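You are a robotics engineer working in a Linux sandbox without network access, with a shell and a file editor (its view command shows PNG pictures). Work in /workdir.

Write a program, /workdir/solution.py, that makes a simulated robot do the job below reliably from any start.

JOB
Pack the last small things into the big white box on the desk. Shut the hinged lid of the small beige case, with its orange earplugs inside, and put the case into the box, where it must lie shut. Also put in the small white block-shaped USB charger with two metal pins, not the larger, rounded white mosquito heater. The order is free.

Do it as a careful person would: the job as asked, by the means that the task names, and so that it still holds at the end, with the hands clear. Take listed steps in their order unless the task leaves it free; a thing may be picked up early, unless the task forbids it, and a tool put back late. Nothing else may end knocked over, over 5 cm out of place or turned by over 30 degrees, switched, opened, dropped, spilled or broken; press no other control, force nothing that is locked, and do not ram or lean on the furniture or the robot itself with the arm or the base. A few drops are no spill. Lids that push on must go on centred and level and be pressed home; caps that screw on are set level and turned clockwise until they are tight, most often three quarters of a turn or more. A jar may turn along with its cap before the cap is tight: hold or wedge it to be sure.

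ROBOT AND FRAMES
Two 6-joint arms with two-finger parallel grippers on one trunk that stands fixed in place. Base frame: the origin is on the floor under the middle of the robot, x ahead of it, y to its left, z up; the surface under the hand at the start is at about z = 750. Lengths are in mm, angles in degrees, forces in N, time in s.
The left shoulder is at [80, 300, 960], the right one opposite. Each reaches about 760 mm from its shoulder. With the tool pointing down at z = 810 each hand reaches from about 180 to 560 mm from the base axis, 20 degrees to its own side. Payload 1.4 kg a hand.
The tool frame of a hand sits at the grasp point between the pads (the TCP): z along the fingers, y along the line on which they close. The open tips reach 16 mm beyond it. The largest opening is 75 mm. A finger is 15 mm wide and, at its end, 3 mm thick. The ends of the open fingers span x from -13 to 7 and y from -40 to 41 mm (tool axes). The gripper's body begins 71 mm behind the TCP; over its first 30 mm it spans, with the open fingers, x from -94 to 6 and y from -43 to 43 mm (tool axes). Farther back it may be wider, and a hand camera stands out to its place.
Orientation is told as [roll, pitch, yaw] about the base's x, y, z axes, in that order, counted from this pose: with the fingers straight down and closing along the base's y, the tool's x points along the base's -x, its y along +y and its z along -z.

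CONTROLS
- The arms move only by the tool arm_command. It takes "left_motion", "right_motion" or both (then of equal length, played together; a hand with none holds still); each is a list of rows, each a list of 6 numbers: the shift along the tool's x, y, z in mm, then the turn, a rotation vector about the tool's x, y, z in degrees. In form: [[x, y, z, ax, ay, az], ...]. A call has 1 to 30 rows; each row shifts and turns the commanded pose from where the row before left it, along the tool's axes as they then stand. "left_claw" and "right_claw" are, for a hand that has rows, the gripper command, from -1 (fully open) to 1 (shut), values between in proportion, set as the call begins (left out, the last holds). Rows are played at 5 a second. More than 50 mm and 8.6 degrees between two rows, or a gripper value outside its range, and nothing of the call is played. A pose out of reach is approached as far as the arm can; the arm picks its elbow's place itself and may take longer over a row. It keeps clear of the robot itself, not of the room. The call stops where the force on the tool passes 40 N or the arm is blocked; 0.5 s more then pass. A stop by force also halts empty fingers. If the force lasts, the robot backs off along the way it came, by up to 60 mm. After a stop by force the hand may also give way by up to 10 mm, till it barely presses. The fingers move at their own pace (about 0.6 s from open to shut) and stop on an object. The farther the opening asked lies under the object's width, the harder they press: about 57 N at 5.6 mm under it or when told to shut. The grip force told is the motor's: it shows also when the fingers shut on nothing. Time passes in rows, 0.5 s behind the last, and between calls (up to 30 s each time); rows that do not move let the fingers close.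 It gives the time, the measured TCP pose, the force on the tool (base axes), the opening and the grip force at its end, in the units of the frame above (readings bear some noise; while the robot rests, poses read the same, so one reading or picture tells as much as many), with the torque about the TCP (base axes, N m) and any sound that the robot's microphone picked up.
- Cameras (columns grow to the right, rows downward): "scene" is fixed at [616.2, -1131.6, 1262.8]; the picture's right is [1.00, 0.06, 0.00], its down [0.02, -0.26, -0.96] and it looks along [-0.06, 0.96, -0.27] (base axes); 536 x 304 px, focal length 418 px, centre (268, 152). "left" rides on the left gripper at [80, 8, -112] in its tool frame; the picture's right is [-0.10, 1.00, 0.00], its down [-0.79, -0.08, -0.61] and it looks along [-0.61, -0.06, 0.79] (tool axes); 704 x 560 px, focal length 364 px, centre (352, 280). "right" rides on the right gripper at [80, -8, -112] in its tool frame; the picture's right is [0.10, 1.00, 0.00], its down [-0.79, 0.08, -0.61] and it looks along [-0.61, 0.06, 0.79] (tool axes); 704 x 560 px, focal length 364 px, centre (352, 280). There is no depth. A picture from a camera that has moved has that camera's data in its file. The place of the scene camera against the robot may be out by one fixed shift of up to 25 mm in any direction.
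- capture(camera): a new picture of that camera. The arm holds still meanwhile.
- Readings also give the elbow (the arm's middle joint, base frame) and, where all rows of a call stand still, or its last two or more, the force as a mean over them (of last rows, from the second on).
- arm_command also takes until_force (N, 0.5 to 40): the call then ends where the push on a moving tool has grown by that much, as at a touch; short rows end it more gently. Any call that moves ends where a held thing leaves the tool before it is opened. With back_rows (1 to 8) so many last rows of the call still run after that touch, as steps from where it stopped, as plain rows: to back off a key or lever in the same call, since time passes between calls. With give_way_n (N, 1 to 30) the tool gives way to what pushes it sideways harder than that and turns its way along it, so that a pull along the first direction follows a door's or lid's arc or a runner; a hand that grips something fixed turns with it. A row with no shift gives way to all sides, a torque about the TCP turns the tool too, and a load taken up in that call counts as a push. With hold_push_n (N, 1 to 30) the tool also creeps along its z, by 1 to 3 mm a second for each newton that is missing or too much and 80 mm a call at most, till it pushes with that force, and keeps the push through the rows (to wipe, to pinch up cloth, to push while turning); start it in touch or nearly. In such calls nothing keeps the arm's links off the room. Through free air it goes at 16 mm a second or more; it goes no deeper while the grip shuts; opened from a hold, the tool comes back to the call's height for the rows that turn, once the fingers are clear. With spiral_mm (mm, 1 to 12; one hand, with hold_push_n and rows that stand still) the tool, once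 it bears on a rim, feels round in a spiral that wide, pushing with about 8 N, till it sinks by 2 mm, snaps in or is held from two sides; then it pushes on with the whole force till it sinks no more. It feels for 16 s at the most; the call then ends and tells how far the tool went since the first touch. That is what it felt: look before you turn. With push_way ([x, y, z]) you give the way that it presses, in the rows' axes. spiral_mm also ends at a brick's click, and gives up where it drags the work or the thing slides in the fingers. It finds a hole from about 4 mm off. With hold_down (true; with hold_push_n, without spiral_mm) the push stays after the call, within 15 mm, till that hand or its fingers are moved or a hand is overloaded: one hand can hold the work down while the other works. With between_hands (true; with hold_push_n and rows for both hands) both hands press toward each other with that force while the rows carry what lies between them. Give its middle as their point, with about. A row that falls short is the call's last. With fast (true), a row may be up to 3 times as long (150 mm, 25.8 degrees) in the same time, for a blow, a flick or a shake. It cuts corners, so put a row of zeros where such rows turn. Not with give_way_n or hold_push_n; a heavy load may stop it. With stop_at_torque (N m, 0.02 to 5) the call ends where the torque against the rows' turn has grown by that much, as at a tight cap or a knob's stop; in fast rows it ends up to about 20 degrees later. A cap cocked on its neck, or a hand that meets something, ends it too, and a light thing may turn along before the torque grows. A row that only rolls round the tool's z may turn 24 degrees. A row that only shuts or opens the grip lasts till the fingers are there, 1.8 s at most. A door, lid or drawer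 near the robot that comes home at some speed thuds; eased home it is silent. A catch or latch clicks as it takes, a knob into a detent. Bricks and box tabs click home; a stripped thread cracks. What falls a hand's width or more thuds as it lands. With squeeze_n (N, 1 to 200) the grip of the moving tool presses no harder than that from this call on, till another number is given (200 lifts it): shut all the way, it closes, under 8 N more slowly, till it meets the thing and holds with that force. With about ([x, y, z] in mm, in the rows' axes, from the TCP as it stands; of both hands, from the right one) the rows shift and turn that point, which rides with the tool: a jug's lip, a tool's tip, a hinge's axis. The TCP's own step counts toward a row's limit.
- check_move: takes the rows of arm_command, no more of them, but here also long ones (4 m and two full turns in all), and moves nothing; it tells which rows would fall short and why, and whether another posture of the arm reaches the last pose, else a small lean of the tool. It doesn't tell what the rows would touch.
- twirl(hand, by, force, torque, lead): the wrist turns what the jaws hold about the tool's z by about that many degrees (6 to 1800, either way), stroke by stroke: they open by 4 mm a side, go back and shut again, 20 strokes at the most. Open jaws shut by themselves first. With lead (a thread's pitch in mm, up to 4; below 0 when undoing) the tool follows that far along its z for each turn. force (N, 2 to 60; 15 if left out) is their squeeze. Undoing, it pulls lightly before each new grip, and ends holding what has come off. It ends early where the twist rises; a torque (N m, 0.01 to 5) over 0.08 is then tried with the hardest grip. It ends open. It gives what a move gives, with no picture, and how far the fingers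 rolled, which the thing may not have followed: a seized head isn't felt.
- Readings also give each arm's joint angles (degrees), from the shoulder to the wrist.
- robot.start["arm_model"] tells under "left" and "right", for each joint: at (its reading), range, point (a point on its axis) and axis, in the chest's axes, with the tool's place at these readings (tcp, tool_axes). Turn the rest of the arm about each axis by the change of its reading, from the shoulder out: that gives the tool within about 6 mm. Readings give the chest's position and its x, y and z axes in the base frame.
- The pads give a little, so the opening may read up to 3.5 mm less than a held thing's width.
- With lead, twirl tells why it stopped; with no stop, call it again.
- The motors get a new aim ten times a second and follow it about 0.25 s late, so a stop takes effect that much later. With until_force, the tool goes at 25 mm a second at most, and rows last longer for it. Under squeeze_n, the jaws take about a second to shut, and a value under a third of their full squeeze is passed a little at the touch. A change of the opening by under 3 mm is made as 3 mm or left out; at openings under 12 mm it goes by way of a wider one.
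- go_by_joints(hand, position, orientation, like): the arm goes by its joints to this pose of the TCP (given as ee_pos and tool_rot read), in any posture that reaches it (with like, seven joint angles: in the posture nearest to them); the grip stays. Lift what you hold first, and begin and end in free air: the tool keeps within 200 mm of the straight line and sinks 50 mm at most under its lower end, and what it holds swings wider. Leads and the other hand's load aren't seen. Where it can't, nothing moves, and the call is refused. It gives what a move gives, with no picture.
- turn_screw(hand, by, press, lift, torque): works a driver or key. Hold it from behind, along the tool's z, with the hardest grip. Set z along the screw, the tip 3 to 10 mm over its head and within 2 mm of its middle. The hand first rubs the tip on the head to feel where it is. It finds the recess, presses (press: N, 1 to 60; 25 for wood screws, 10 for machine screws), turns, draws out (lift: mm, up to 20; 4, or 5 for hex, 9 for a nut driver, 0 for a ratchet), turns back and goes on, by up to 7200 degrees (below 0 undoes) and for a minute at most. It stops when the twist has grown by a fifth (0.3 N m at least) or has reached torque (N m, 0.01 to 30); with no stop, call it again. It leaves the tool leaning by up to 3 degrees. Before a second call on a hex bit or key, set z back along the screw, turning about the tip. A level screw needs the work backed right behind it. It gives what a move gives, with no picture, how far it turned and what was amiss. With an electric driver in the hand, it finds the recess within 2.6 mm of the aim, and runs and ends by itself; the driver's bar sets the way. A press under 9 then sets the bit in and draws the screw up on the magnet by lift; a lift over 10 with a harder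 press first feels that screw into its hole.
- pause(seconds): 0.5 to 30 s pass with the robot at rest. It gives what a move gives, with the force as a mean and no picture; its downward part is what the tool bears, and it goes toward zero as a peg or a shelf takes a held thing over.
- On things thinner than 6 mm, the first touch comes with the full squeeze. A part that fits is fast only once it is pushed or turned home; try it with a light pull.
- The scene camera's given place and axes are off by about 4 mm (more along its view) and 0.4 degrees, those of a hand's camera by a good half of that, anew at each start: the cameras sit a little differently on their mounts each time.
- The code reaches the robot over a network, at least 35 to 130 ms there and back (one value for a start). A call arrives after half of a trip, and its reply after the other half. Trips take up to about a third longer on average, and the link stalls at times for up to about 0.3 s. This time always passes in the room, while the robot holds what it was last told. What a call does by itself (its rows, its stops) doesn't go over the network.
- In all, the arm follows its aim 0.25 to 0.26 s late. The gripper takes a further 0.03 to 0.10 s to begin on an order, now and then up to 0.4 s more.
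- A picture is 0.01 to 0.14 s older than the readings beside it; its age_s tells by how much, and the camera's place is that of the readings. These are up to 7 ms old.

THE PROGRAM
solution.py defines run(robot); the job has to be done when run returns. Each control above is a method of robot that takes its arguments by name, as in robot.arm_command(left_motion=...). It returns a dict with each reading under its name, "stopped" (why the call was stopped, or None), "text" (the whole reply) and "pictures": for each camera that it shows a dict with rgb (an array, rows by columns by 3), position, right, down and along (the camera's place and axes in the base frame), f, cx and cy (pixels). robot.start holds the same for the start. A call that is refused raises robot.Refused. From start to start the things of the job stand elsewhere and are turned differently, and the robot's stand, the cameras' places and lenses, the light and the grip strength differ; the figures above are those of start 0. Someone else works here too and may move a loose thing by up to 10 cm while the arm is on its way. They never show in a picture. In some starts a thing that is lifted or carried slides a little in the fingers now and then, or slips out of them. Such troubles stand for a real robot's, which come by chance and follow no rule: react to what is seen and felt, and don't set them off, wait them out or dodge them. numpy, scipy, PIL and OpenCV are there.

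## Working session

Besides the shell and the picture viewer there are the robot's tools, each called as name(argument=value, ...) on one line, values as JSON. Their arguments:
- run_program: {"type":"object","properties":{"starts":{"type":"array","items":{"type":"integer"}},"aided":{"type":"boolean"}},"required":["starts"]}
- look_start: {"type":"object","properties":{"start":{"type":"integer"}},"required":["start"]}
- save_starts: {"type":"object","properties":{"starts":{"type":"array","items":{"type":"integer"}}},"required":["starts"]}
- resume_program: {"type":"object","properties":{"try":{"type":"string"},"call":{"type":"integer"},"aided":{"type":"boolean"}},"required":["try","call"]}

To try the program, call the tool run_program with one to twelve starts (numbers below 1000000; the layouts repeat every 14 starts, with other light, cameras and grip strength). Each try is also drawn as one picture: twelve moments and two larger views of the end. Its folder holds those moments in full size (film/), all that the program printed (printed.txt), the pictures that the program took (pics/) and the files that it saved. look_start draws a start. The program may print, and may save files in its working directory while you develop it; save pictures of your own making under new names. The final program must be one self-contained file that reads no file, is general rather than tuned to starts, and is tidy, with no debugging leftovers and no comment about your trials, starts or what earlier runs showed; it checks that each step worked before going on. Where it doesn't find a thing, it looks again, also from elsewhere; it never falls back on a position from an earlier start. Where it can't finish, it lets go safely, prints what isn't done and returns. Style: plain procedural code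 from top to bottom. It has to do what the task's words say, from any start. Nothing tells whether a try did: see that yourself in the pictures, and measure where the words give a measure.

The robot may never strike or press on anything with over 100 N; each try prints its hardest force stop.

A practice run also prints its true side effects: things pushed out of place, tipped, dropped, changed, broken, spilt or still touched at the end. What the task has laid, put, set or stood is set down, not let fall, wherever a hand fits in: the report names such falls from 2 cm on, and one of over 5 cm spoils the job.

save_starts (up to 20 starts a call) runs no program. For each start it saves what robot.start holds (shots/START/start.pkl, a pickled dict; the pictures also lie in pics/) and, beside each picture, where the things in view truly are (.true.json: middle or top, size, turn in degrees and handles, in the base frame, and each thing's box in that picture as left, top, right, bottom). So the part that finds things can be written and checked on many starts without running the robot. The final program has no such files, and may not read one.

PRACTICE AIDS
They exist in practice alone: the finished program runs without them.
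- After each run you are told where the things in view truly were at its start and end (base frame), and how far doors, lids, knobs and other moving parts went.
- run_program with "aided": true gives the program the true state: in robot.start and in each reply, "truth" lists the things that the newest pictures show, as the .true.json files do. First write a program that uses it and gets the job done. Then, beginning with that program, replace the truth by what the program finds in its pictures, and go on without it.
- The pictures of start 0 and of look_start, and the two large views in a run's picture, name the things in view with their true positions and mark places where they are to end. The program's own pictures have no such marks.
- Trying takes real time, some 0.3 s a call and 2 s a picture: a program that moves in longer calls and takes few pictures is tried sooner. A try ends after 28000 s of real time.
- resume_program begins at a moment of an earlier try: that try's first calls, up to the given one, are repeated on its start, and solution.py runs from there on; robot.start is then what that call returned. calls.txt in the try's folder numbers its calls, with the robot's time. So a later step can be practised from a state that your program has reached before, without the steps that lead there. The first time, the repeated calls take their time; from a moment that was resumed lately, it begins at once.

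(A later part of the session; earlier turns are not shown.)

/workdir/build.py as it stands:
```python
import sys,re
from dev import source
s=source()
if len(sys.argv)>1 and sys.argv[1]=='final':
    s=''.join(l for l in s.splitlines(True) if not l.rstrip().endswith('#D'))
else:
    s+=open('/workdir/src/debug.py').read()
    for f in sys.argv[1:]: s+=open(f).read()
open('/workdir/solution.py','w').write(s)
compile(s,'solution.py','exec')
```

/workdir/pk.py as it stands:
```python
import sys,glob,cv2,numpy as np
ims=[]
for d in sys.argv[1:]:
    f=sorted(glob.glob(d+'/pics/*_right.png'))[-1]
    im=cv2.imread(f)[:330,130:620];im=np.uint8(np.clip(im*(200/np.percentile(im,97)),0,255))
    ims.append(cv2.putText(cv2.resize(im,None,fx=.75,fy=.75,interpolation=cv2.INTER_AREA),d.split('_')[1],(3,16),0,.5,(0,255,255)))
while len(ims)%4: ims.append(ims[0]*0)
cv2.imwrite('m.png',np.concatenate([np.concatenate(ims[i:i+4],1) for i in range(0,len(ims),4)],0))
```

run_program(starts=[1412,1413,2802,2816,33331,47474,52025,68686,79003,314159,577215,866025])

```text
start 1412: the program ran to its end; ended at 238 s after 127 calls; force stops 0; side effects: none; picture: runs/058_start1412/film.png
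truly, at the start (base frame, mm): earplug case lid middle [508.0, 50.0, 785.0], turned to 100.0 degrees (shut 0.0, open 115.0); beige earplug case middle [480.0, 50.0, 757.0], turned -90.0 degrees; big white box middle [736.0, -13.0, 812.0], turned -91.0 degrees; white usb charger middle [500.0, -130.0, 763.0], turned -89.0 degrees; orange earplug middle [474.0, 50.0, 759.0], turned 0.0 degrees; orange earplug middle [486.0, 50.0, 759.0], turned -179.0 degrees; cap of the body lotion tube middle [637.0, -95.0, 767.0], turned -91.0 degrees; white tube of body lotion middle [690.0, -95.0, 760.0], turned -91.0 degrees; broad white shoe cloth carton middle [735.0, -136.0, 762.0], turned -91.0 degrees; pale pouch with a shower cap middle [686.0, -49.0, 759.0]; thick white supply flex middle [614.0, 612.0, 738.0]
truly, at the end (base frame, mm): earplug case lid middle [703.0, -37.0, 782.0], turned to -0.0 degrees (shut 0.0, open 115.0); beige earplug case middle [704.0, -40.0, 772.0], turned -123.0 degrees; big white box middle [736.0, -13.0, 812.0], turned -91.0 degrees; white usb charger middle [727.0, -126.0, 785.0], turned 130.0 degrees; cap of the body lotion tube middle [637.0, -96.0, 767.0], turned -90.0 degrees; white tube of body lotion middle [690.0, -96.0, 760.0], turned -90.0 degrees; broad white shoe cloth carton middle [735.0, -136.0, 762.0], turned -91.0 degrees; pale pouch with a shower cap middle [688.0, -48.0, 760.0]; thick white supply flex middle [614.0, 612.0, 738.0]; orange earplug middle [696.0, -39.0, 772.0], turned 112.0 degrees; orange earplug middle [700.0, -27.0, 770.0], turned -36.0 degrees
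truly, parts that move: earplug case lid turns from 0 (shut) to 115 (open) degrees: 100 at the start, -0 to 100 on the way, -0 at the end; red switch of the socket block turns from -12 (shut) to 12 (open) degrees: -12 at the start, -12 to -12 on the way, -12 at the end
The charger and the shut case are in the box.

start 1413: the program ran to its end; ended at 263 s after 144 calls; force stops 0; side effects: beige earplug case was let fall 3 cm into its place; white usb charger was let fall 2 cm into its place; picture: runs/058_start1413/film.png
truly, at the start (base frame, mm): earplug case lid middle [508.0, 50.0, 785.0], turned to 100.0 degrees (shut 0.0, open 115.0); beige earplug case middle [480.0, 50.0, 757.0], turned -90.0 degrees; big white box middle [736.0, -13.0, 812.0], turned -91.0 degrees; white usb charger middle [500.0, -130.0, 763.0], turned -89.0 degrees; orange earplug middle [474.0, 50.0, 759.0], turned 0.0 degrees; orange earplug middle [486.0, 50.0, 759.0], turned -179.0 degrees; white carton of cotton pads middle [668.0, 122.0, 762.0], turned -91.0 degrees; flat white carton of floss middle [733.0, 121.0, 758.0], turned -91.0 degrees; pale pouch with a shower cap middle [686.0, -49.0, 759.0]; thick white supply flex middle [614.0, 612.0, 738.0]; slim white toothbrush carton middle [739.0, 53.0, 762.0], turned -91.0 degrees; cap of the shampoo tube middle [722.0, 21.0, 767.0], turned -92.0 degrees
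truly, at the end (base frame, mm): earplug case lid middle [705.0, -64.0, 780.0], turned to -0.0 degrees (shut 0.0, open 115.0); beige earplug case middle [706.0, -60.0, 771.0], turned -92.0 degrees; big white box middle [733.0, -15.0, 812.0], turned -92.0 degrees; white carton of cotton pads middle [667.0, 122.0, 762.0], turned -92.0 degrees; flat white carton of floss middle [732.0, 119.0, 758.0], turned -92.0 degrees; orange earplug middle [700.0, -69.0, 768.0], turned -26.0 degrees; orange earplug middle [695.0, -61.0, 771.0], turned -35.0 degrees; pale pouch with a shower cap middle [686.0, -48.0, 759.0]; thick white supply flex middle [614.0, 612.0, 738.0]; slim white toothbrush carton middle [737.0, 51.0, 762.0], turned -92.0 degrees; cap of the shampoo tube middle [719.0, 19.0, 767.0], turned -93.0 degrees
truly, parts that move: earplug case lid turns from 0 (shut) to 115 (open) degrees: 100 at the start, -0 to 100 on the way, -0 at the end
The charger and the shut case are in the box.

start 2802: the program ran to its end; ended at 211 s after 123 calls; force stops 0; side effects: none; picture: runs/058_start2802/film.png
truly, at the start (base frame, mm): earplug case lid middle [508.0, 50.0, 785.0], turned to 100.0 degrees (shut 0.0, open 115.0); beige earplug case middle [480.0, 50.0, 757.0], turned -90.0 degrees; big white box middle [736.0, -13.0, 812.0], turned -91.0 degrees; white usb charger middle [500.0, -130.0, 763.0], turned -89.0 degrees; orange earplug middle [474.0, 50.0, 759.0], turned 0.0 degrees; orange earplug middle [486.0, 50.0, 759.0], turned -179.0 degrees; white carton of cotton pads middle [668.0, 122.0, 762.0], turned -91.0 degrees; flat white carton of floss middle [733.0, 121.0, 758.0], turned -91.0 degrees; pale pouch with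 a shower cap middle [686.0, -49.0, 759.0]; thick white supply flex middle [614.0, 612.0, 738.0]; slim white toothbrush carton middle [739.0, 53.0, 762.0], turned -91.0 degrees; cap of the shampoo tube middle [722.0, 21.0, 767.0], turned -92.0 degrees
truly, at the end (base frame, mm): earplug case lid middle [688.0, -60.0, 780.0], turned to -0.0 degrees (shut 0.0, open 115.0); beige earplug case middle [689.0, -57.0, 770.0], turned -89.0 degrees; big white box middle [736.0, -13.0, 812.0], turned -91.0 degrees; white carton of cotton pads middle [668.0, 122.0, 762.0], turned -91.0 degrees; orange earplug middle [684.0, -66.0, 770.0], turned 7.0 degrees; orange earplug middle [678.0, -58.0, 771.0], turned -16.0 degrees; flat white carton of floss middle [733.0, 121.0, 758.0], turned -91.0 degrees; pale pouch with a shower cap middle [685.0, -49.0, 760.0]; thick white supply flex middle [614.0, 612.0, 738.0]; slim white toothbrush carton middle [739.0, 53.0, 762.0], turned -91.0 degrees; cap of the shampoo tube middle [722.0, 21.0, 767.0], turned -92.0 degrees
truly, parts that move: earplug case lid turns from 0 (shut) to 115 (open) degrees: 100 at the start, -0 to 100 on the way, -0 at the end
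The charger and the shut case are in the box.

start 2816: the program ran to its end; ended at 213 s after 126 calls; force stops 0; side effects: none; picture: runs/058_start2816/film.png
truly, at the start (base frame, mm): earplug case lid middle [508.0, 50.0, 785.0], turned to 100.0 degrees (shut 0.0, open 115.0); beige earplug case middle [480.0, 50.0, 757.0], turned -90.0 degrees; big white box middle [736.0, -13.0, 812.0], turned -91.0 degrees; white usb charger middle [500.0, -130.0, 763.0], turned -89.0 degrees; orange earplug middle [474.0, 50.0, 759.0], turned 0.0 degrees; orange earplug middle [486.0, 50.0, 759.0], turned -179.0 degrees; white carton of cotton pads middle [668.0, 122.0, 762.0], turned -91.0 degrees; pale pouch with a shower cap middle [686.0, -49.0, 759.0]; flat white carton of floss middle [733.0, 121.0, 758.0], turned -91.0 degrees; thick white supply flex middle [614.0, 612.0, 738.0]; slim white toothbrush carton middle [739.0, 53.0, 762.0], turned -91.0 degrees; cap of the shampoo tube middle [722.0, 21.0, 767.0], turned -92.0 degrees
truly, at the end (base frame, mm): earplug case lid middle [681.0, -61.0, 780.0], turned to -0.0 degrees (shut 0.0, open 115.0); beige earplug case middle [681.0, -58.0, 770.0], turned -89.0 degrees; big white box middle [736.0, -13.0, 812.0], turned -91.0 degrees; white carton of cotton pads middle [668.0, 122.0, 762.0], turned -91.0 degrees; orange earplug middle [683.0, -67.0, 769.0], turned 154.0 degrees; orange earplug middle [692.0, -67.0, 768.0], turned -164.0 degrees; flat white carton of floss middle [733.0, 121.0, 758.0], turned -91.0 degrees; thick white supply flex middle [614.0, 612.0, 738.0]; pale pouch with a shower cap middle [686.0, -48.0, 759.0]; slim white toothbrush carton middle [739.0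, 53.0, 762.0], turned -91.0 degrees; cap of the shampoo tube middle [722.0, 21.0, 767.0], turned -92.0 degrees
truly, parts that move: earplug case lid turns from 0 (shut) to 115 (open) degrees: 100 at the start, -0 to 100 on the way, -0 at the end
The charger and the shut case are in the box.

start 33331: the program ran to its end; ended at 263 s after 143 calls; force stops 0; side effects: beige earplug case was let fall 2 cm into its place; picture: runs/058_start33331/film.png
truly, at the start (base frame, mm): earplug case lid middle [508.0, 50.0, 785.0], turned to 100.0 degrees (shut 0.0, open 115.0); beige earplug case middle [480.0, 50.0, 757.0], turned -90.0 degrees; big white box middle [736.0, -13.0, 812.0], turned -91.0 degrees; white usb charger middle [500.0, -130.0, 763.0], turned -89.0 degrees; orange earplug middle [474.0, 50.0, 759.0], turned 0.0 degrees; orange earplug middle [486.0, 50.0, 759.0], turned -179.0 degrees; white carton of cotton pads middle [668.0, 122.0, 762.0], turned -91.0 degrees; flat white carton of floss middle [733.0, 121.0, 758.0], turned -91.0 degrees; thick white supply flex middle [614.0, 612.0, 738.0]; slim white toothbrush carton middle [739.0, 53.0, 762.0], turned -91.0 degrees; cap of the shampoo tube middle [722.0, 21.0, 767.0], turned -92.0 degrees
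truly, at the end (base frame, mm): earplug case lid middle [706.0, -36.0, 781.0], turned to -0.0 degrees (shut 0.0, open 115.0); beige earplug case middle [707.0, -39.0, 771.0], turned -111.0 degrees; big white box middle [736.0, -13.0, 812.0], turned -91.0 degrees; white carton of cotton pads middle [668.0, 122.0, 762.0], turned -91.0 degrees; flat white carton of floss middle [733.0, 121.0, 758.0], turned -91.0 degrees; thick white supply flex middle [614.0, 612.0, 738.0]; orange earplug middle [696.0, -43.0, 773.0], turned -73.0 degrees; orange earplug middle [700.0, -27.0, 769.0], turned -19.0 degrees; slim white toothbrush carton middle [739.0, 53.0, 762.0], turned -91.0 degrees; cap of the shampoo tube middle [722.0, 21.0, 767.0], turned -92.0 degrees
truly, parts that move: earplug case lid turns from 0 (shut) to 115 (open) degrees: 100 at the start, -0 to 100 on the way, -0 at the end
The charger and the shut case are in the box.

start 47474: the program ran to its end; ended at 226 s after 121 calls; force stops 0; side effects: none; picture: runs/058_start47474/film.png
truly, at the start (base frame, mm): earplug case lid middle [508.0, 0.0, 785.0], turned to 100.0 degrees (shut 0.0, open 115.0); beige earplug case middle [480.0, 0.0, 757.0], turned -90.0 degrees; big white box middle [736.0, -63.0, 812.0], turned -91.0 degrees; white usb charger middle [500.0, -180.0, 763.0], turned -89.0 degrees; orange earplug middle [474.0, 0.0, 759.0], turned 0.0 degrees; orange earplug middle [486.0, 0.0, 759.0], turned -179.0 degrees; thick white supply flex middle [614.0, 562.0, 738.0]; white carton of cotton pads middle [668.0, 72.0, 762.0], turned -91.0 degrees; flat white carton of floss middle [733.0, 71.0, 758.0], turned -91.0 degrees
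truly, at the end (base frame, mm): earplug case lid middle [688.0, -108.0, 781.0], turned to -0.0 degrees (shut 0.0, open 115.0); beige earplug case middle [689.0, -106.0, 771.0], turned -88.0 degrees; big white box middle [736.0, -63.0, 812.0], turned -91.0 degrees; orange earplug middle [677.0, -98.0, 773.0], turned -104.0 degrees; thick white supply flex middle [614.0, 562.0, 738.0]; orange earplug middle [696.0, -115.0, 771.0], turned -169.0 degrees; white carton of cotton pads middle [668.0, 72.0, 762.0], turned -91.0 degrees; flat white carton of floss middle [733.0, 71.0, 758.0], turned -91.0 degrees
truly, parts that move: earplug case lid turns from 0 (shut) to 115 (open) degrees: 100 at the start, -0 to 100 on the way, -0 at the end
The charger and the shut case are in the box.

start 52025: the program ran to its end; ended at 233 s after 124 calls; force stops 0; side effects: none; picture: runs/058_start52025/film.png
truly, at the start (base frame, mm): earplug case lid middle [508.0, 50.0, 785.0], turned to 100.0 degrees (shut 0.0, open 115.0); beige earplug case middle [480.0, 50.0, 757.0], turned -90.0 degrees; big white box middle [736.0, -13.0, 812.0], turned -91.0 degrees; white usb charger middle [500.0, -130.0, 763.0], turned -89.0 degrees; orange earplug middle [474.0, 50.0, 759.0], turned 0.0 degrees; orange earplug middle [486.0, 50.0, 759.0], turned -179.0 degrees; cap of the body lotion tube middle [637.0, -95.0, 767.0], turned -91.0 degrees; white tube of body lotion middle [690.0, -95.0, 760.0], turned -91.0 degrees; broad white shoe cloth carton middle [735.0, -136.0, 762.0], turned -91.0 degrees; pale pouch with a shower cap middle [686.0, -49.0, 759.0]; thick white supply flex middle [614.0, 612.0, 738.0]; cap of the shampoo tube middle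 [722.0, 21.0, 767.0], turned -92.0 degrees
truly, at the end (base frame, mm): earplug case lid middle [689.0, -59.0, 781.0], turned to -0.0 degrees (shut 0.0, open 115.0); beige earplug case middle [690.0, -57.0, 770.0], turned -88.0 degrees; big white box middle [736.0, -13.0, 812.0], turned -91.0 degrees; white usb charger middle [719.0, -121.0, 785.0], turned 113.0 degrees; cap of the body lotion tube middle [637.0, -95.0, 767.0], turned -91.0 degrees; white tube of body lotion middle [690.0, -95.0, 760.0], turned -91.0 degrees; orange earplug middle [686.0, -66.0, 770.0], turned 7.0 degrees; orange earplug middle [679.0, -57.0, 771.0], turned 1.0 degrees; broad white shoe cloth carton middle [735.0, -136.0, 762.0], turned -91.0 degrees; pale pouch with a shower cap middle [685.0, -49.0, 760.0]; thick white supply flex middle [614.0, 612.0, 738.0]; cap of the shampoo tube middle [722.0, 21.0, 767.0], turned -92.0 degrees
truly, parts that move: earplug case lid turns from 0 (shut) to 115 (open) degrees: 100 at the start, -0 to 100 on the way, -0 at the end; red switch of the socket block turns from -12 (shut) to 12 (open) degrees: -12 at the start, -12 to -12 on the way, -12 at the end
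The charger and the shut case are in the box.

start 68686: the program ran to its end; ended at 293 s after 168 calls; force stops 2, the hardest at 40 N; side effects: none; picture: runs/058_start68686/film.png
truly, at the start (base frame, mm): earplug case lid middle [508.0, 50.0, 785.0], turned to 100.0 degrees (shut 0.0, open 115.0); beige earplug case middle [480.0, 50.0, 757.0], turned -90.0 degrees; big white box middle [736.0, -13.0, 812.0], turned -91.0 degrees; white usb charger middle [500.0, -130.0, 763.0], turned -89.0 degrees; orange earplug middle [474.0, 50.0, 759.0], turned 0.0 degrees; orange earplug middle [486.0, 50.0, 759.0], turned -179.0 degrees; cap of the body lotion tube middle [637.0, -95.0, 767.0], turned -91.0 degrees; white tube of body lotion middle [690.0, -95.0, 760.0], turned -91.0 degrees; broad white shoe cloth carton middle [735.0, -136.0, 762.0], turned -91.0 degrees; pale pouch with a shower cap middle [686.0, -49.0, 759.0]; thick white supply flex middle [614.0, 612.0, 738.0]
truly, at the end (base frame, mm): earplug case lid middle [690.0, -61.0, 780.0], turned to -0.0 degrees (shut 0.0, open 115.0); beige earplug case middle [691.0, -59.0, 770.0], turned -89.0 degrees; big white box middle [735.0, -14.0, 812.0], turned -91.0 degrees; white usb charger middle [720.0, -131.0, 785.0], turned 150.0 degrees; cap of the body lotion tube middle [636.0, -96.0, 767.0], turned -90.0 degrees; white tube of body lotion middle [689.0, -96.0, 760.0], turned -90.0 degrees; orange earplug middle [692.0, -69.0, 769.0], turned -27.0 degrees; broad white shoe cloth carton middle [734.0, -136.0, 762.0], turned -91.0 degrees; orange earplug middle [690.0, -60.0, 772.0], turned -29.0 degrees; pale pouch with a shower cap middle [685.0, -50.0,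 760.0]; thick white supply flex middle [614.0, 612.0, 738.0]
truly, parts that move: earplug case lid turns from 0 (shut) to 115 (open) degrees: 100 at the start, -0 to 100 on the way, -0 at the end
The charger and the shut case are in the box.

start 79003: the program ran to its end; ended at 237 s after 129 calls; force stops 0; side effects: none; picture: runs/058_start79003/film.png
truly, at the start (base frame, mm): earplug case lid middle [508.0, 50.0, 785.0], turned to 100.0 degrees (shut 0.0, open 115.0); beige earplug case middle [480.0, 50.0, 757.0], turned -90.0 degrees; big white box middle [736.0, -13.0, 812.0], turned -91.0 degrees; white usb charger middle [500.0, -130.0, 763.0], turned -89.0 degrees; orange earplug middle [474.0, 50.0, 759.0], turned 0.0 degrees; orange earplug middle [486.0, 50.0, 759.0], turned -179.0 degrees; cap of the body lotion tube middle [637.0, -95.0, 767.0], turned -91.0 degrees; white tube of body lotion middle [690.0, -95.0, 760.0], turned -91.0 degrees; broad white shoe cloth carton middle [735.0, -136.0, 762.0], turned -91.0 degrees; pale pouch with a shower cap middle [686.0, -49.0, 759.0]; thick white supply flex middle [614.0, 612.0, 738.0]
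truly, at the end (base frame, mm): earplug case lid middle [692.0, -59.0, 781.0], turned to -0.0 degrees (shut 0.0, open 115.0); beige earplug case middle [693.0, -57.0, 771.0], turned -89.0 degrees; big white box middle [736.0, -13.0, 812.0], turned -91.0 degrees; white usb charger middle [719.0, -122.0, 785.0], turned 116.0 degrees; cap of the body lotion tube middle [637.0, -95.0, 767.0], turned -91.0 degrees; white tube of body lotion middle [690.0, -95.0, 760.0], turned -91.0 degrees; orange earplug middle [683.0, -61.0, 771.0], turned 0.0 degrees; broad white shoe cloth carton middle [735.0, -136.0, 762.0], turned -91.0 degrees; orange earplug middle [696.0, -67.0, 771.0], turned 162.0 degrees; thick white supply flex middle [614.0, 612.0, 738.0]; pale pouch with a shower cap middle [686.0, -49.0, 759.0]
truly, parts that move: earplug case lid turns from 0 (shut) to 115 (open) degrees: 100 at the start, -0 to 100 on the way, -0 at the end; red switch of the socket block turns from -12 (shut) to 12 (open) degrees: -12 at the start, -12 to -12 on the way, -12 at the end
The charger and the shut case are in the box.

start 314159: the program ran to its end; ended at 237 s after 129 calls; force stops 0; side effects: none; picture: runs/058_start314159/film.png
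truly, at the start (base frame, mm): earplug case lid middle [508.0, 50.0, 785.0], turned to 100.0 degrees (shut 0.0, open 115.0); beige earplug case middle [480.0, 50.0, 757.0], turned -90.0 degrees; big white box middle [736.0, -13.0, 812.0], turned -91.0 degrees; white usb charger middle [500.0, -130.0, 763.0], turned -89.0 degrees; orange earplug middle [474.0, 50.0, 759.0], turned 0.0 degrees; orange earplug middle [486.0, 50.0, 759.0], turned -179.0 degrees; white carton of cotton pads middle [668.0, 122.0, 762.0], turned -91.0 degrees; flat white carton of floss middle [733.0, 121.0, 758.0], turned -91.0 degrees; thick white supply flex middle [614.0, 612.0, 738.0]
truly, at the end (base frame, mm): earplug case lid middle [695.0, -53.0, 782.0], turned to -0.0 degrees (shut 0.0, open 115.0); beige earplug case middle [697.0, -52.0, 772.0], turned -92.0 degrees; big white box middle [735.0, -13.0, 812.0], turned -91.0 degrees; white carton of cotton pads middle [667.0, 122.0, 762.0], turned -91.0 degrees; orange earplug middle [693.0, -60.0, 772.0], turned -1.0 degrees; orange earplug middle [686.0, -53.0, 772.0], turned -20.0 degrees; flat white carton of floss middle [732.0, 121.0, 758.0], turned -91.0 degrees; thick white supply flex middle [614.0, 612.0, 738.0]
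truly, parts that move: earplug case lid turns from 0 (shut) to 115 (open) degrees: 100 at the start, -0 to 100 on the way, -0 at the end
The charger and the shut case are in the box.

start 577215: the program ran to its end; ended at 239 s after 126 calls; force stops 0; side effects: none; picture: runs/058_start577215/film.png
truly, at the start (base frame, mm): earplug case lid middle [508.0, 50.0, 785.0], turned to 100.0 degrees (shut 0.0, open 115.0); beige earplug case middle [480.0, 50.0, 757.0], turned -90.0 degrees; big white box middle [736.0, -13.0, 812.0], turned -91.0 degrees; white usb charger middle [500.0, -130.0, 763.0], turned -89.0 degrees; orange earplug middle [474.0, 50.0, 759.0], turned 0.0 degrees; orange earplug middle [486.0, 50.0, 759.0], turned -179.0 degrees; white carton of cotton pads middle [668.0, 122.0, 762.0], turned -91.0 degrees; flat white carton of floss middle [733.0, 121.0, 758.0], turned -91.0 degrees; pale pouch with a shower cap middle [686.0, -49.0, 759.0]; thick white supply flex middle [614.0, 612.0, 738.0]; slim white toothbrush carton middle [739.0, 53.0, 762.0], turned -91.0 degrees; cap of the shampoo tube middle [722.0, 21.0, 767.0], turned -92.0 degrees
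truly, at the end (base frame, mm): earplug case lid middle [697.0, -60.0, 782.0], turned to -0.0 degrees (shut 0.0, open 115.0); beige earplug case middle [699.0, -58.0, 772.0], turned -90.0 degrees; big white box middle [736.0, -13.0, 812.0], turned -91.0 degrees; white carton of cotton pads middle [668.0, 122.0, 762.0], turned -91.0 degrees; orange earplug middle [696.0, -67.0, 771.0], turned 59.0 degrees; orange earplug middle [688.0, -55.0, 773.0], turned -10.0 degrees; pale pouch with a shower cap middle [686.0, -49.0, 760.0]; flat white carton of floss middle [733.0, 121.0, 758.0], turned -91.0 degrees; thick white supply flex middle [614.0, 612.0, 738.0]; slim white toothbrush carton middle [739.0, 53.0, 762.0], turned -91.0 degrees; cap of the shampoo tube middle [722.0, 21.0, 767.0], turned -92.0 degrees
truly, parts that move: earplug case lid turns from 0 (shut) to 115 (open) degrees: 100 at the start, -0 to 100 on the way, -0 at the end
The charger and the shut case are in the box.

start 866025: the program ran to its end; ended at 226 s after 126 calls; force stops 0; side effects: none; picture: runs/058_start866025/film.png
truly, at the start (base frame, mm): earplug case lid middle [508.0, 50.0, 785.0], turned to 100.0 degrees (shut 0.0, open 115.0); beige earplug case middle [480.0, 50.0, 757.0], turned -90.0 degrees; big white box middle [736.0, -13.0, 812.0], turned -91.0 degrees; white usb charger middle [500.0, -130.0, 763.0], turned -89.0 degrees; orange earplug middle [474.0, 50.0, 759.0], turned 0.0 degrees; orange earplug middle [486.0, 50.0, 759.0], turned -179.0 degrees; white carton of cotton pads middle [668.0, 122.0, 762.0], turned -91.0 degrees; flat white carton of floss middle [733.0, 121.0, 758.0], turned -91.0 degrees; thick white supply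 flex middle [614.0, 612.0, 738.0]; pale pouch with a shower cap middle [686.0, -49.0, 759.0]; slim white toothbrush carton middle [739.0, 53.0, 762.0], turned -91.0 degrees; cap of the shampoo tube middle [722.0, 21.0, 767.0], turned -92.0 degrees
truly, at the end (base frame, mm): earplug case lid middle [704.0, -29.0, 780.0], turned to -0.0 degrees (shut 0.0, open 115.0); beige earplug case middle [705.0, -32.0, 770.0], turned -122.0 degrees; big white box middle [736.0, -13.0, 812.0], turned -91.0 degrees; white carton of cotton pads middle [668.0, 122.0, 762.0], turned -91.0 degrees; flat white carton of floss middle [733.0, 121.0, 758.0], turned -91.0 degrees; thick white supply flex middle [614.0, 612.0, 738.0]; pale pouch with a shower cap middle [687.0, -49.0, 760.0]; orange earplug middle [701.0, -30.0, 771.0], turned -60.0 degrees; orange earplug middle [701.0, -20.0, 767.0], turned 110.0 degrees; slim white toothbrush carton middle [739.0, 53.0, 762.0], turned -91.0 degrees; cap of the shampoo tube middle [722.0, 21.0, 767.0], turned -92.0 degrees
truly, parts that move: earplug case lid turns from 0 (shut) to 115 (open) degrees: 100 at the start, -0 to 100 on the way, -0 at the end; red switch of the socket block turns from -12 (shut) to 12 (open) degrees: -12 at the start, -12 to -12 on the way, -12 at the end
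The charger and the shut case are in the box.
```

```bash
cd /workdir && python3 pk.py runs/058_* && grep -n -i -B2 -A2 "stop" runs/058_start68686/calls.txt | cut -c1-220 | head -40; head -5 runs/058_start68686/calls.txt | cut -c1-250
```

```text
1 2.6 s arm_command
2 2.7 s capture
3 6.8 s arm_command
4 6.9 s capture
5 10.8 s arm_command
```

View /workdir/m.png

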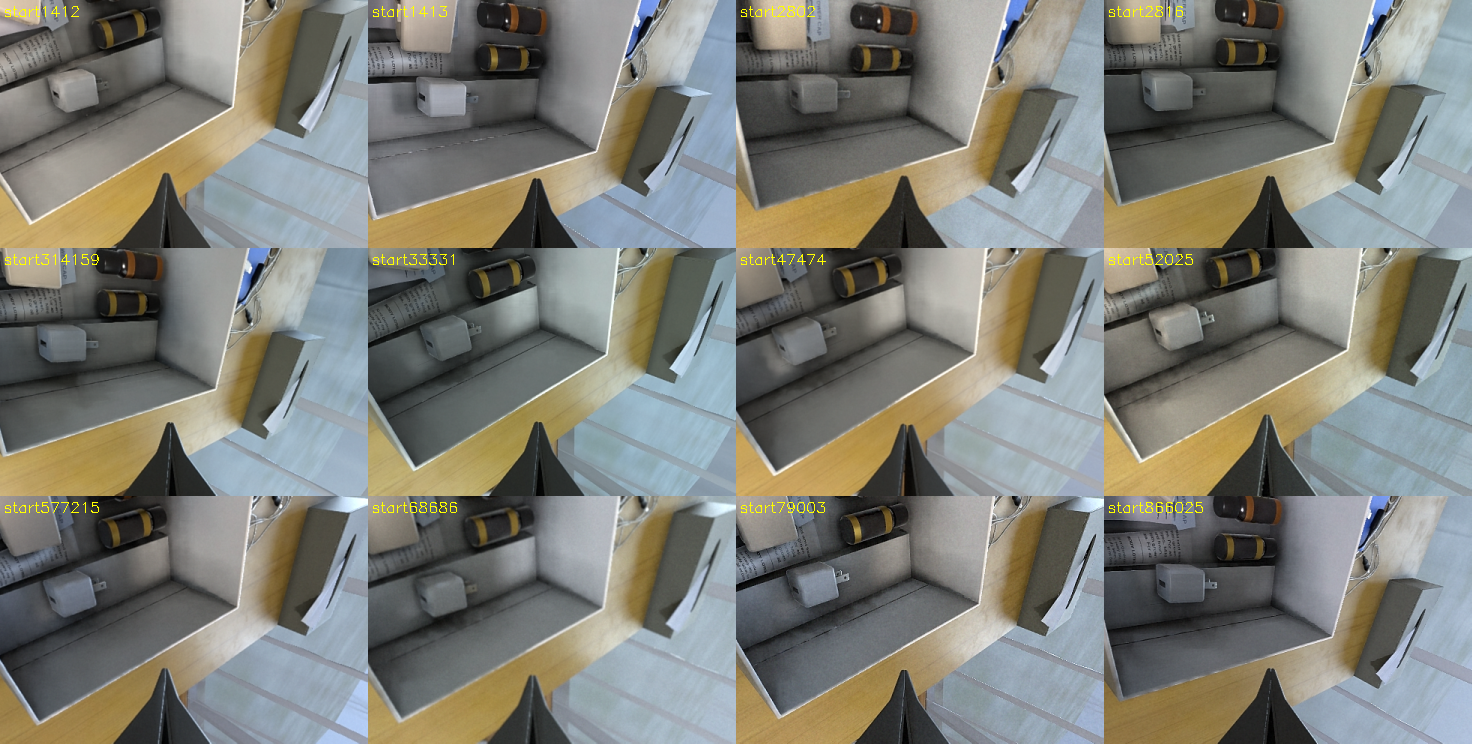

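View /workdir/runs/058_start68686/film.png

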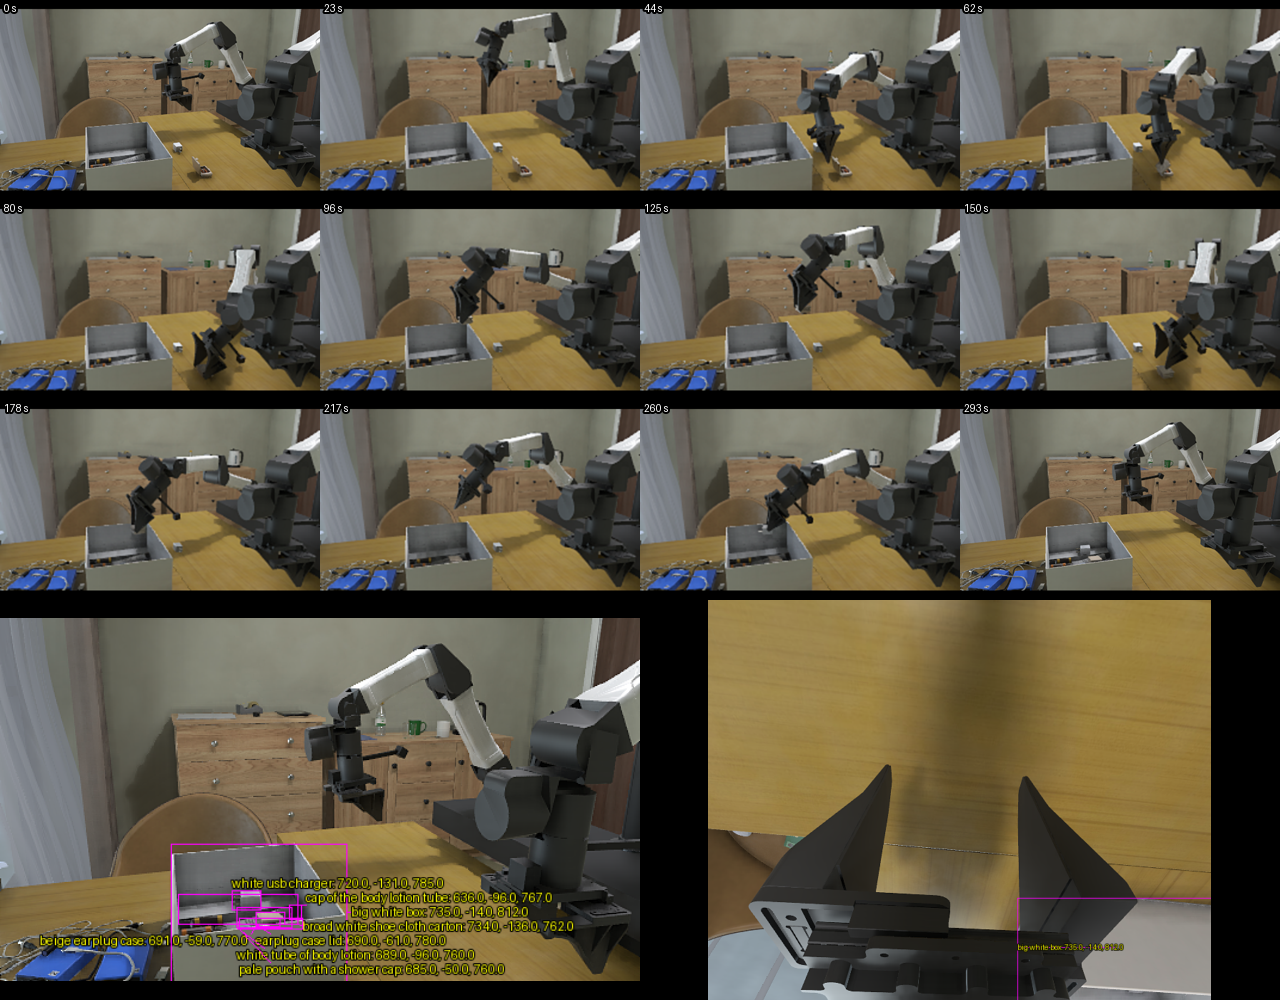

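```bash
cd /workdir && cp solution.py old/final_v2.py && md5sum solution.py && python3 build.py && cat sm.py src/debug.py
```

```text
75cad4c925bbd301ad38e74952e9e269  solution.py
"""one line a start from a run's dump"""
import sys,glob,pickle,re,numpy as np
for d in sorted(glob.glob('runs/%s_*'%sys.argv[1]),key=lambda d:int(d.split('start')[1])):
    st,D=pickle.load(open(d+'/dump.pkl','rb'));L=open(d+'/log.txt').read()
    o=d.split('_')[1]+' t%d'%[x for x in D if x[0]=='move'][-1][3]['time_s']
    o+=' lid%d grip%d entry%d'%(L.count('lid plan'),L.count('grip plan')//2,L.count(' entry'))
    last={};prev=None;ev=[]
    for i,x in enumerate(D):
        if x[0]!='move':continue
        r=x[3];h=x[1]
        if r['stopped']: ev.append('%d:%s'%(i+1,re.sub(r'^stopped.*?: ','',r['stopped'])[:28]))
        for t in r.get('truth',[]):
            n=t['name']
            k='case' if 'beige' in n else 'chg' if 'usb charger' in n else 'box' if 'big white' in n else None
            if not k: continue
            c=np.array(t['centre'])
            if k in last and r[h+'_grip_force']<10 and prev[h+'_grip_force']>10 and last[k][0][2]>775 and c[0]>625 and abs(last[k][0][2]-c[2])>0.5 and k!='box': ev.append('%s rel %d,%d,%d'%(k,*last[k][0]))
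            if k in last and np.linalg.norm(c[:2]-last[k][0][:2])>(8 if k=='box' else 25) and c[2]<(775 if k!='box' else 999) and last[k][0][2]<(775 if k!='box' else 999): ev.append('%d:%s MOVED %d,%d'%(i+1,k,*c[:2]))
            last[k]=(c,t)
        prev=r
    print(o,' '.join('%s %d,%d,%d t%d'%(k,*c,t['tilt']) for k,(c,t) in sorted(last.items()) if k!='box' or abs(c[0]-736)>1.5),'|',*ev,'| news',re.findall(r'news (\d+ \d+)',L))


import pickle, time
np.set_printoptions(precision=1, suppress=True, linewidth=200)
LOG = open("log.txt", "w")
DUMP = []
PEEKS = []
def log(*a):
    print(*a, file=LOG); LOG.flush()
def truth_of(r):
    o = ""
    for t in r.get("truth", []):
        n = t["name"]
        if "lid" in n and "case" in n: o += " lid %.0f" % t["now"]
        elif "beige" in n or "usb charger" in n or "big white" in n:
            o += " %s %s y%.0f t%.0f" % (n.split()[-1], "%.0f,%.0f,%.0f" % tuple(t["centre"]), t["yaw"], t["tilt"])
    return o
KNOWN = ("stopped", "text", "time_s", "truth", "pictures", "chest", "left", "right")
def trace(arm):
    r = arm["reply"]; h = arm["hand"]
    extra = {k: v for k, v in r.items() if not k.startswith(KNOWN)}
    DUMP.append(("move", h, arm["aim"], {k: v for k, v in r.items() if k not in ("text", "pictures")}))
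    log("   >%d t%.0f" % (len(DUMP), r["time_s"]), np.round(hand_pose(arm)[0], 1), "F", np.round(r[h + "_wrist_force"]), "w", r[h + "_grip_width"], r[h + "_grip_force"], truth_of(r), extra or "", r["stopped"] or "")
    if r["stopped"]: print("t%.0f" % r["time_s"], r["stopped"][:150])
def trace_view(arm, view):
    DUMP.append(("look", arm["hand"], arm["cal"], list(arm["boxes"]), view["things"], arm["load"]))
    log("   @%d LOOK" % len(DUMP), view["box seen"], {n: (t["shape"][:4], np.round(t["state"], 1), round(float(t["score"]), 2)) for n, t in view["things"].items()})
main = run
def run(robot):
    try:
        main(robot)
    finally:
        pickle.dump(({k: v for k, v in robot.start.items() if k != "pictures"}, DUMP), open("dump.pkl", "wb"))
        pickle.dump(PEEKS, open("peeks.pkl", "wb"))
def trace_snap(arm):
    SNAPS.append((len(DUMP), arm["hand"], arm["load"], arm["reply"][arm["hand"] + "_grip_width"]))
    pickle.dump(SNAPS, open("snaps.pkl", "wb"))
SNAPS = []
```

run_program(starts=[68686,1413], aided=true)

```text
start 68686: the program ran to its end; ended at 247 s after 143 calls; force stops 0; side effects: none; picture: runs/059_start68686/film.png
truly, at the start (base frame, mm): earplug case lid middle [508.0, 50.0, 785.0], turned to 100.0 degrees (shut 0.0, open 115.0); beige earplug case middle [480.0, 50.0, 757.0], turned -90.0 degrees; big white box middle [736.0, -13.0, 812.0], turned -91.0 degrees; white usb charger middle [500.0, -130.0, 763.0], turned -89.0 degrees; orange earplug middle [474.0, 50.0, 759.0], turned 0.0 degrees; orange earplug middle [486.0, 50.0, 759.0], turned -179.0 degrees; cap of the body lotion tube middle [637.0, -95.0, 767.0], turned -91.0 degrees; white tube of body lotion middle [690.0, -95.0, 760.0], turned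 -91.0 degrees; broad white shoe cloth carton middle [735.0, -136.0, 762.0], turned -91.0 degrees; pale pouch with a shower cap middle [686.0, -49.0, 759.0]; thick white supply flex middle [614.0, 612.0, 738.0]
truly, at the end (base frame, mm): earplug case lid middle [682.0, -60.0, 780.0], turned to -0.0 degrees (shut 0.0, open 115.0); beige earplug case middle [682.0, -58.0, 770.0], turned -90.0 degrees; big white box middle [736.0, -13.0, 812.0], turned -91.0 degrees; white usb charger middle [714.0, -124.0, 785.0], turned 126.0 degrees; cap of the body lotion tube middle [637.0, -95.0, 767.0], turned -90.0 degrees; white tube of body lotion middle [690.0, -96.0, 760.0], turned -90.0 degrees; orange earplug middle [688.0, -68.0, 769.0], turned -22.0 degrees; broad white shoe cloth carton middle [735.0, -136.0, 762.0], turned -91.0 degrees; orange earplug middle [688.0, -56.0, 772.0], turned -152.0 degrees; thick white supply flex middle [614.0, 612.0, 738.0]
truly, parts that move: earplug case lid turns from 0 (shut) to 115 (open) degrees: 100 at the start, -0 to 100 on the way, -0 at the end
The charger and the shut case are in the box.

start 1413: the program ran to its end; ended at 230 s after 128 calls; force stops 0; side effects: none; picture: runs/059_start1413/film.png
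truly, at the start (base frame, mm): earplug case lid middle [508.0, 50.0, 785.0], turned to 100.0 degrees (shut 0.0, open 115.0); beige earplug case middle [480.0, 50.0, 757.0], turned -90.0 degrees; big white box middle [736.0, -13.0, 812.0], turned -91.0 degrees; white usb charger middle [500.0, -130.0, 763.0], turned -89.0 degrees; orange earplug middle [474.0, 50.0, 759.0], turned 0.0 degrees; orange earplug middle [486.0, 50.0, 759.0], turned -179.0 degrees; white carton of cotton pads middle [668.0, 122.0, 762.0], turned -91.0 degrees; flat white carton of floss middle [733.0, 121.0, 758.0], turned -91.0 degrees; pale pouch with a shower cap middle [686.0, -49.0, 759.0]; thick white supply flex middle [614.0, 612.0, 738.0]; slim white toothbrush carton middle [739.0, 53.0, 762.0], turned -91.0 degrees; cap of the shampoo tube middle [722.0, 21.0, 767.0], turned -92.0 degrees
truly, at the end (base frame, mm): earplug case lid middle [703.0, -54.0, 783.0], turned to -0.0 degrees (shut 0.0, open 115.0); beige earplug case middle [706.0, -53.0, 773.0], turned -80.0 degrees; big white box middle [735.0, -13.0, 812.0], turned -91.0 degrees; white carton of cotton pads middle [668.0, 122.0, 762.0], turned -91.0 degrees; flat white carton of floss middle [733.0, 121.0, 758.0], turned -91.0 degrees; orange earplug middle [695.0, -56.0, 772.0], turned -3.0 degrees; pale pouch with a shower cap middle [687.0, -49.0, 760.0]; orange earplug middle [703.0, -62.0, 773.0], turned 11.0 degrees; thick white supply flex middle [614.0, 612.0, 738.0]; slim white toothbrush carton middle [739.0, 53.0, 762.0], turned -91.0 degrees; cap of the shampoo tube middle [722.0, 21.0, 767.0], turned -92.0 degrees
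truly, parts that move: earplug case lid turns from 0 (shut) to 115 (open) degrees: 100 at the start, -0 to 100 on the way, -0 at the end
The charger and the shut case are in the box.
```

```bash
cd /workdir && python3 build.py final && md5sum solution.py old/final_v2.py && awk 'length>120' solution.py | wc -l; grep -n -i -E "log\(|trace\(|trace_view|trace_snap|PEEKS|truth|open\(|pickle|#D|start [0-9]|trial" solution.py; python3 - <<'E'
import ast,re
s=open('solution.py').read();t=ast.parse(s)
names=[n.name for n in t.body if isinstance(n,ast.FunctionDef)]+[x.id for n in t.body if isinstance(n,ast.Assign) for x in n.targets if isinstance(x,ast.Name)]
print('used once only:',[n for n in set(names) if len(re.findall(r'\b'+n+r'\b',s))<2])
for f in ast.walk(t):
    if isinstance(f,ast.FunctionDef):
        st={n.id for n in ast.walk(f) if isinstance(n,ast.Name) and isinstance(n.ctx,ast.Store)}|{a.arg for a in f.args.args}
        ld={n.id for n in ast.walk(f) if isinstance(n,ast.Name) and isinstance(n.ctx,ast.Load)}
        if st-ld-{'_'}: print(f.name,st-ld-{'_'})
E
```

```text
75cad4c925bbd301ad38e74952e9e269  solution.py
75cad4c925bbd301ad38e74952e9e269  old/final_v2.py
0
193:            "blue": np.log(rgb[..., 2] / rgb[..., 1]),
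194:            "light": np.log(cv2.GaussianBlur(picture["rgb"].mean(2, np.float32), (0, 0), 0.6) + 8)}
329:    lit = (view["light"] > np.log(35)) & (view["free"] > 0)
1225:    return {"q": q, "stand": len(arm["boxes"]), "colours": np.log(colours + 10),
1232:    Both are zero where the two peeks differ by more than one thing can account for.
used once only: []
```

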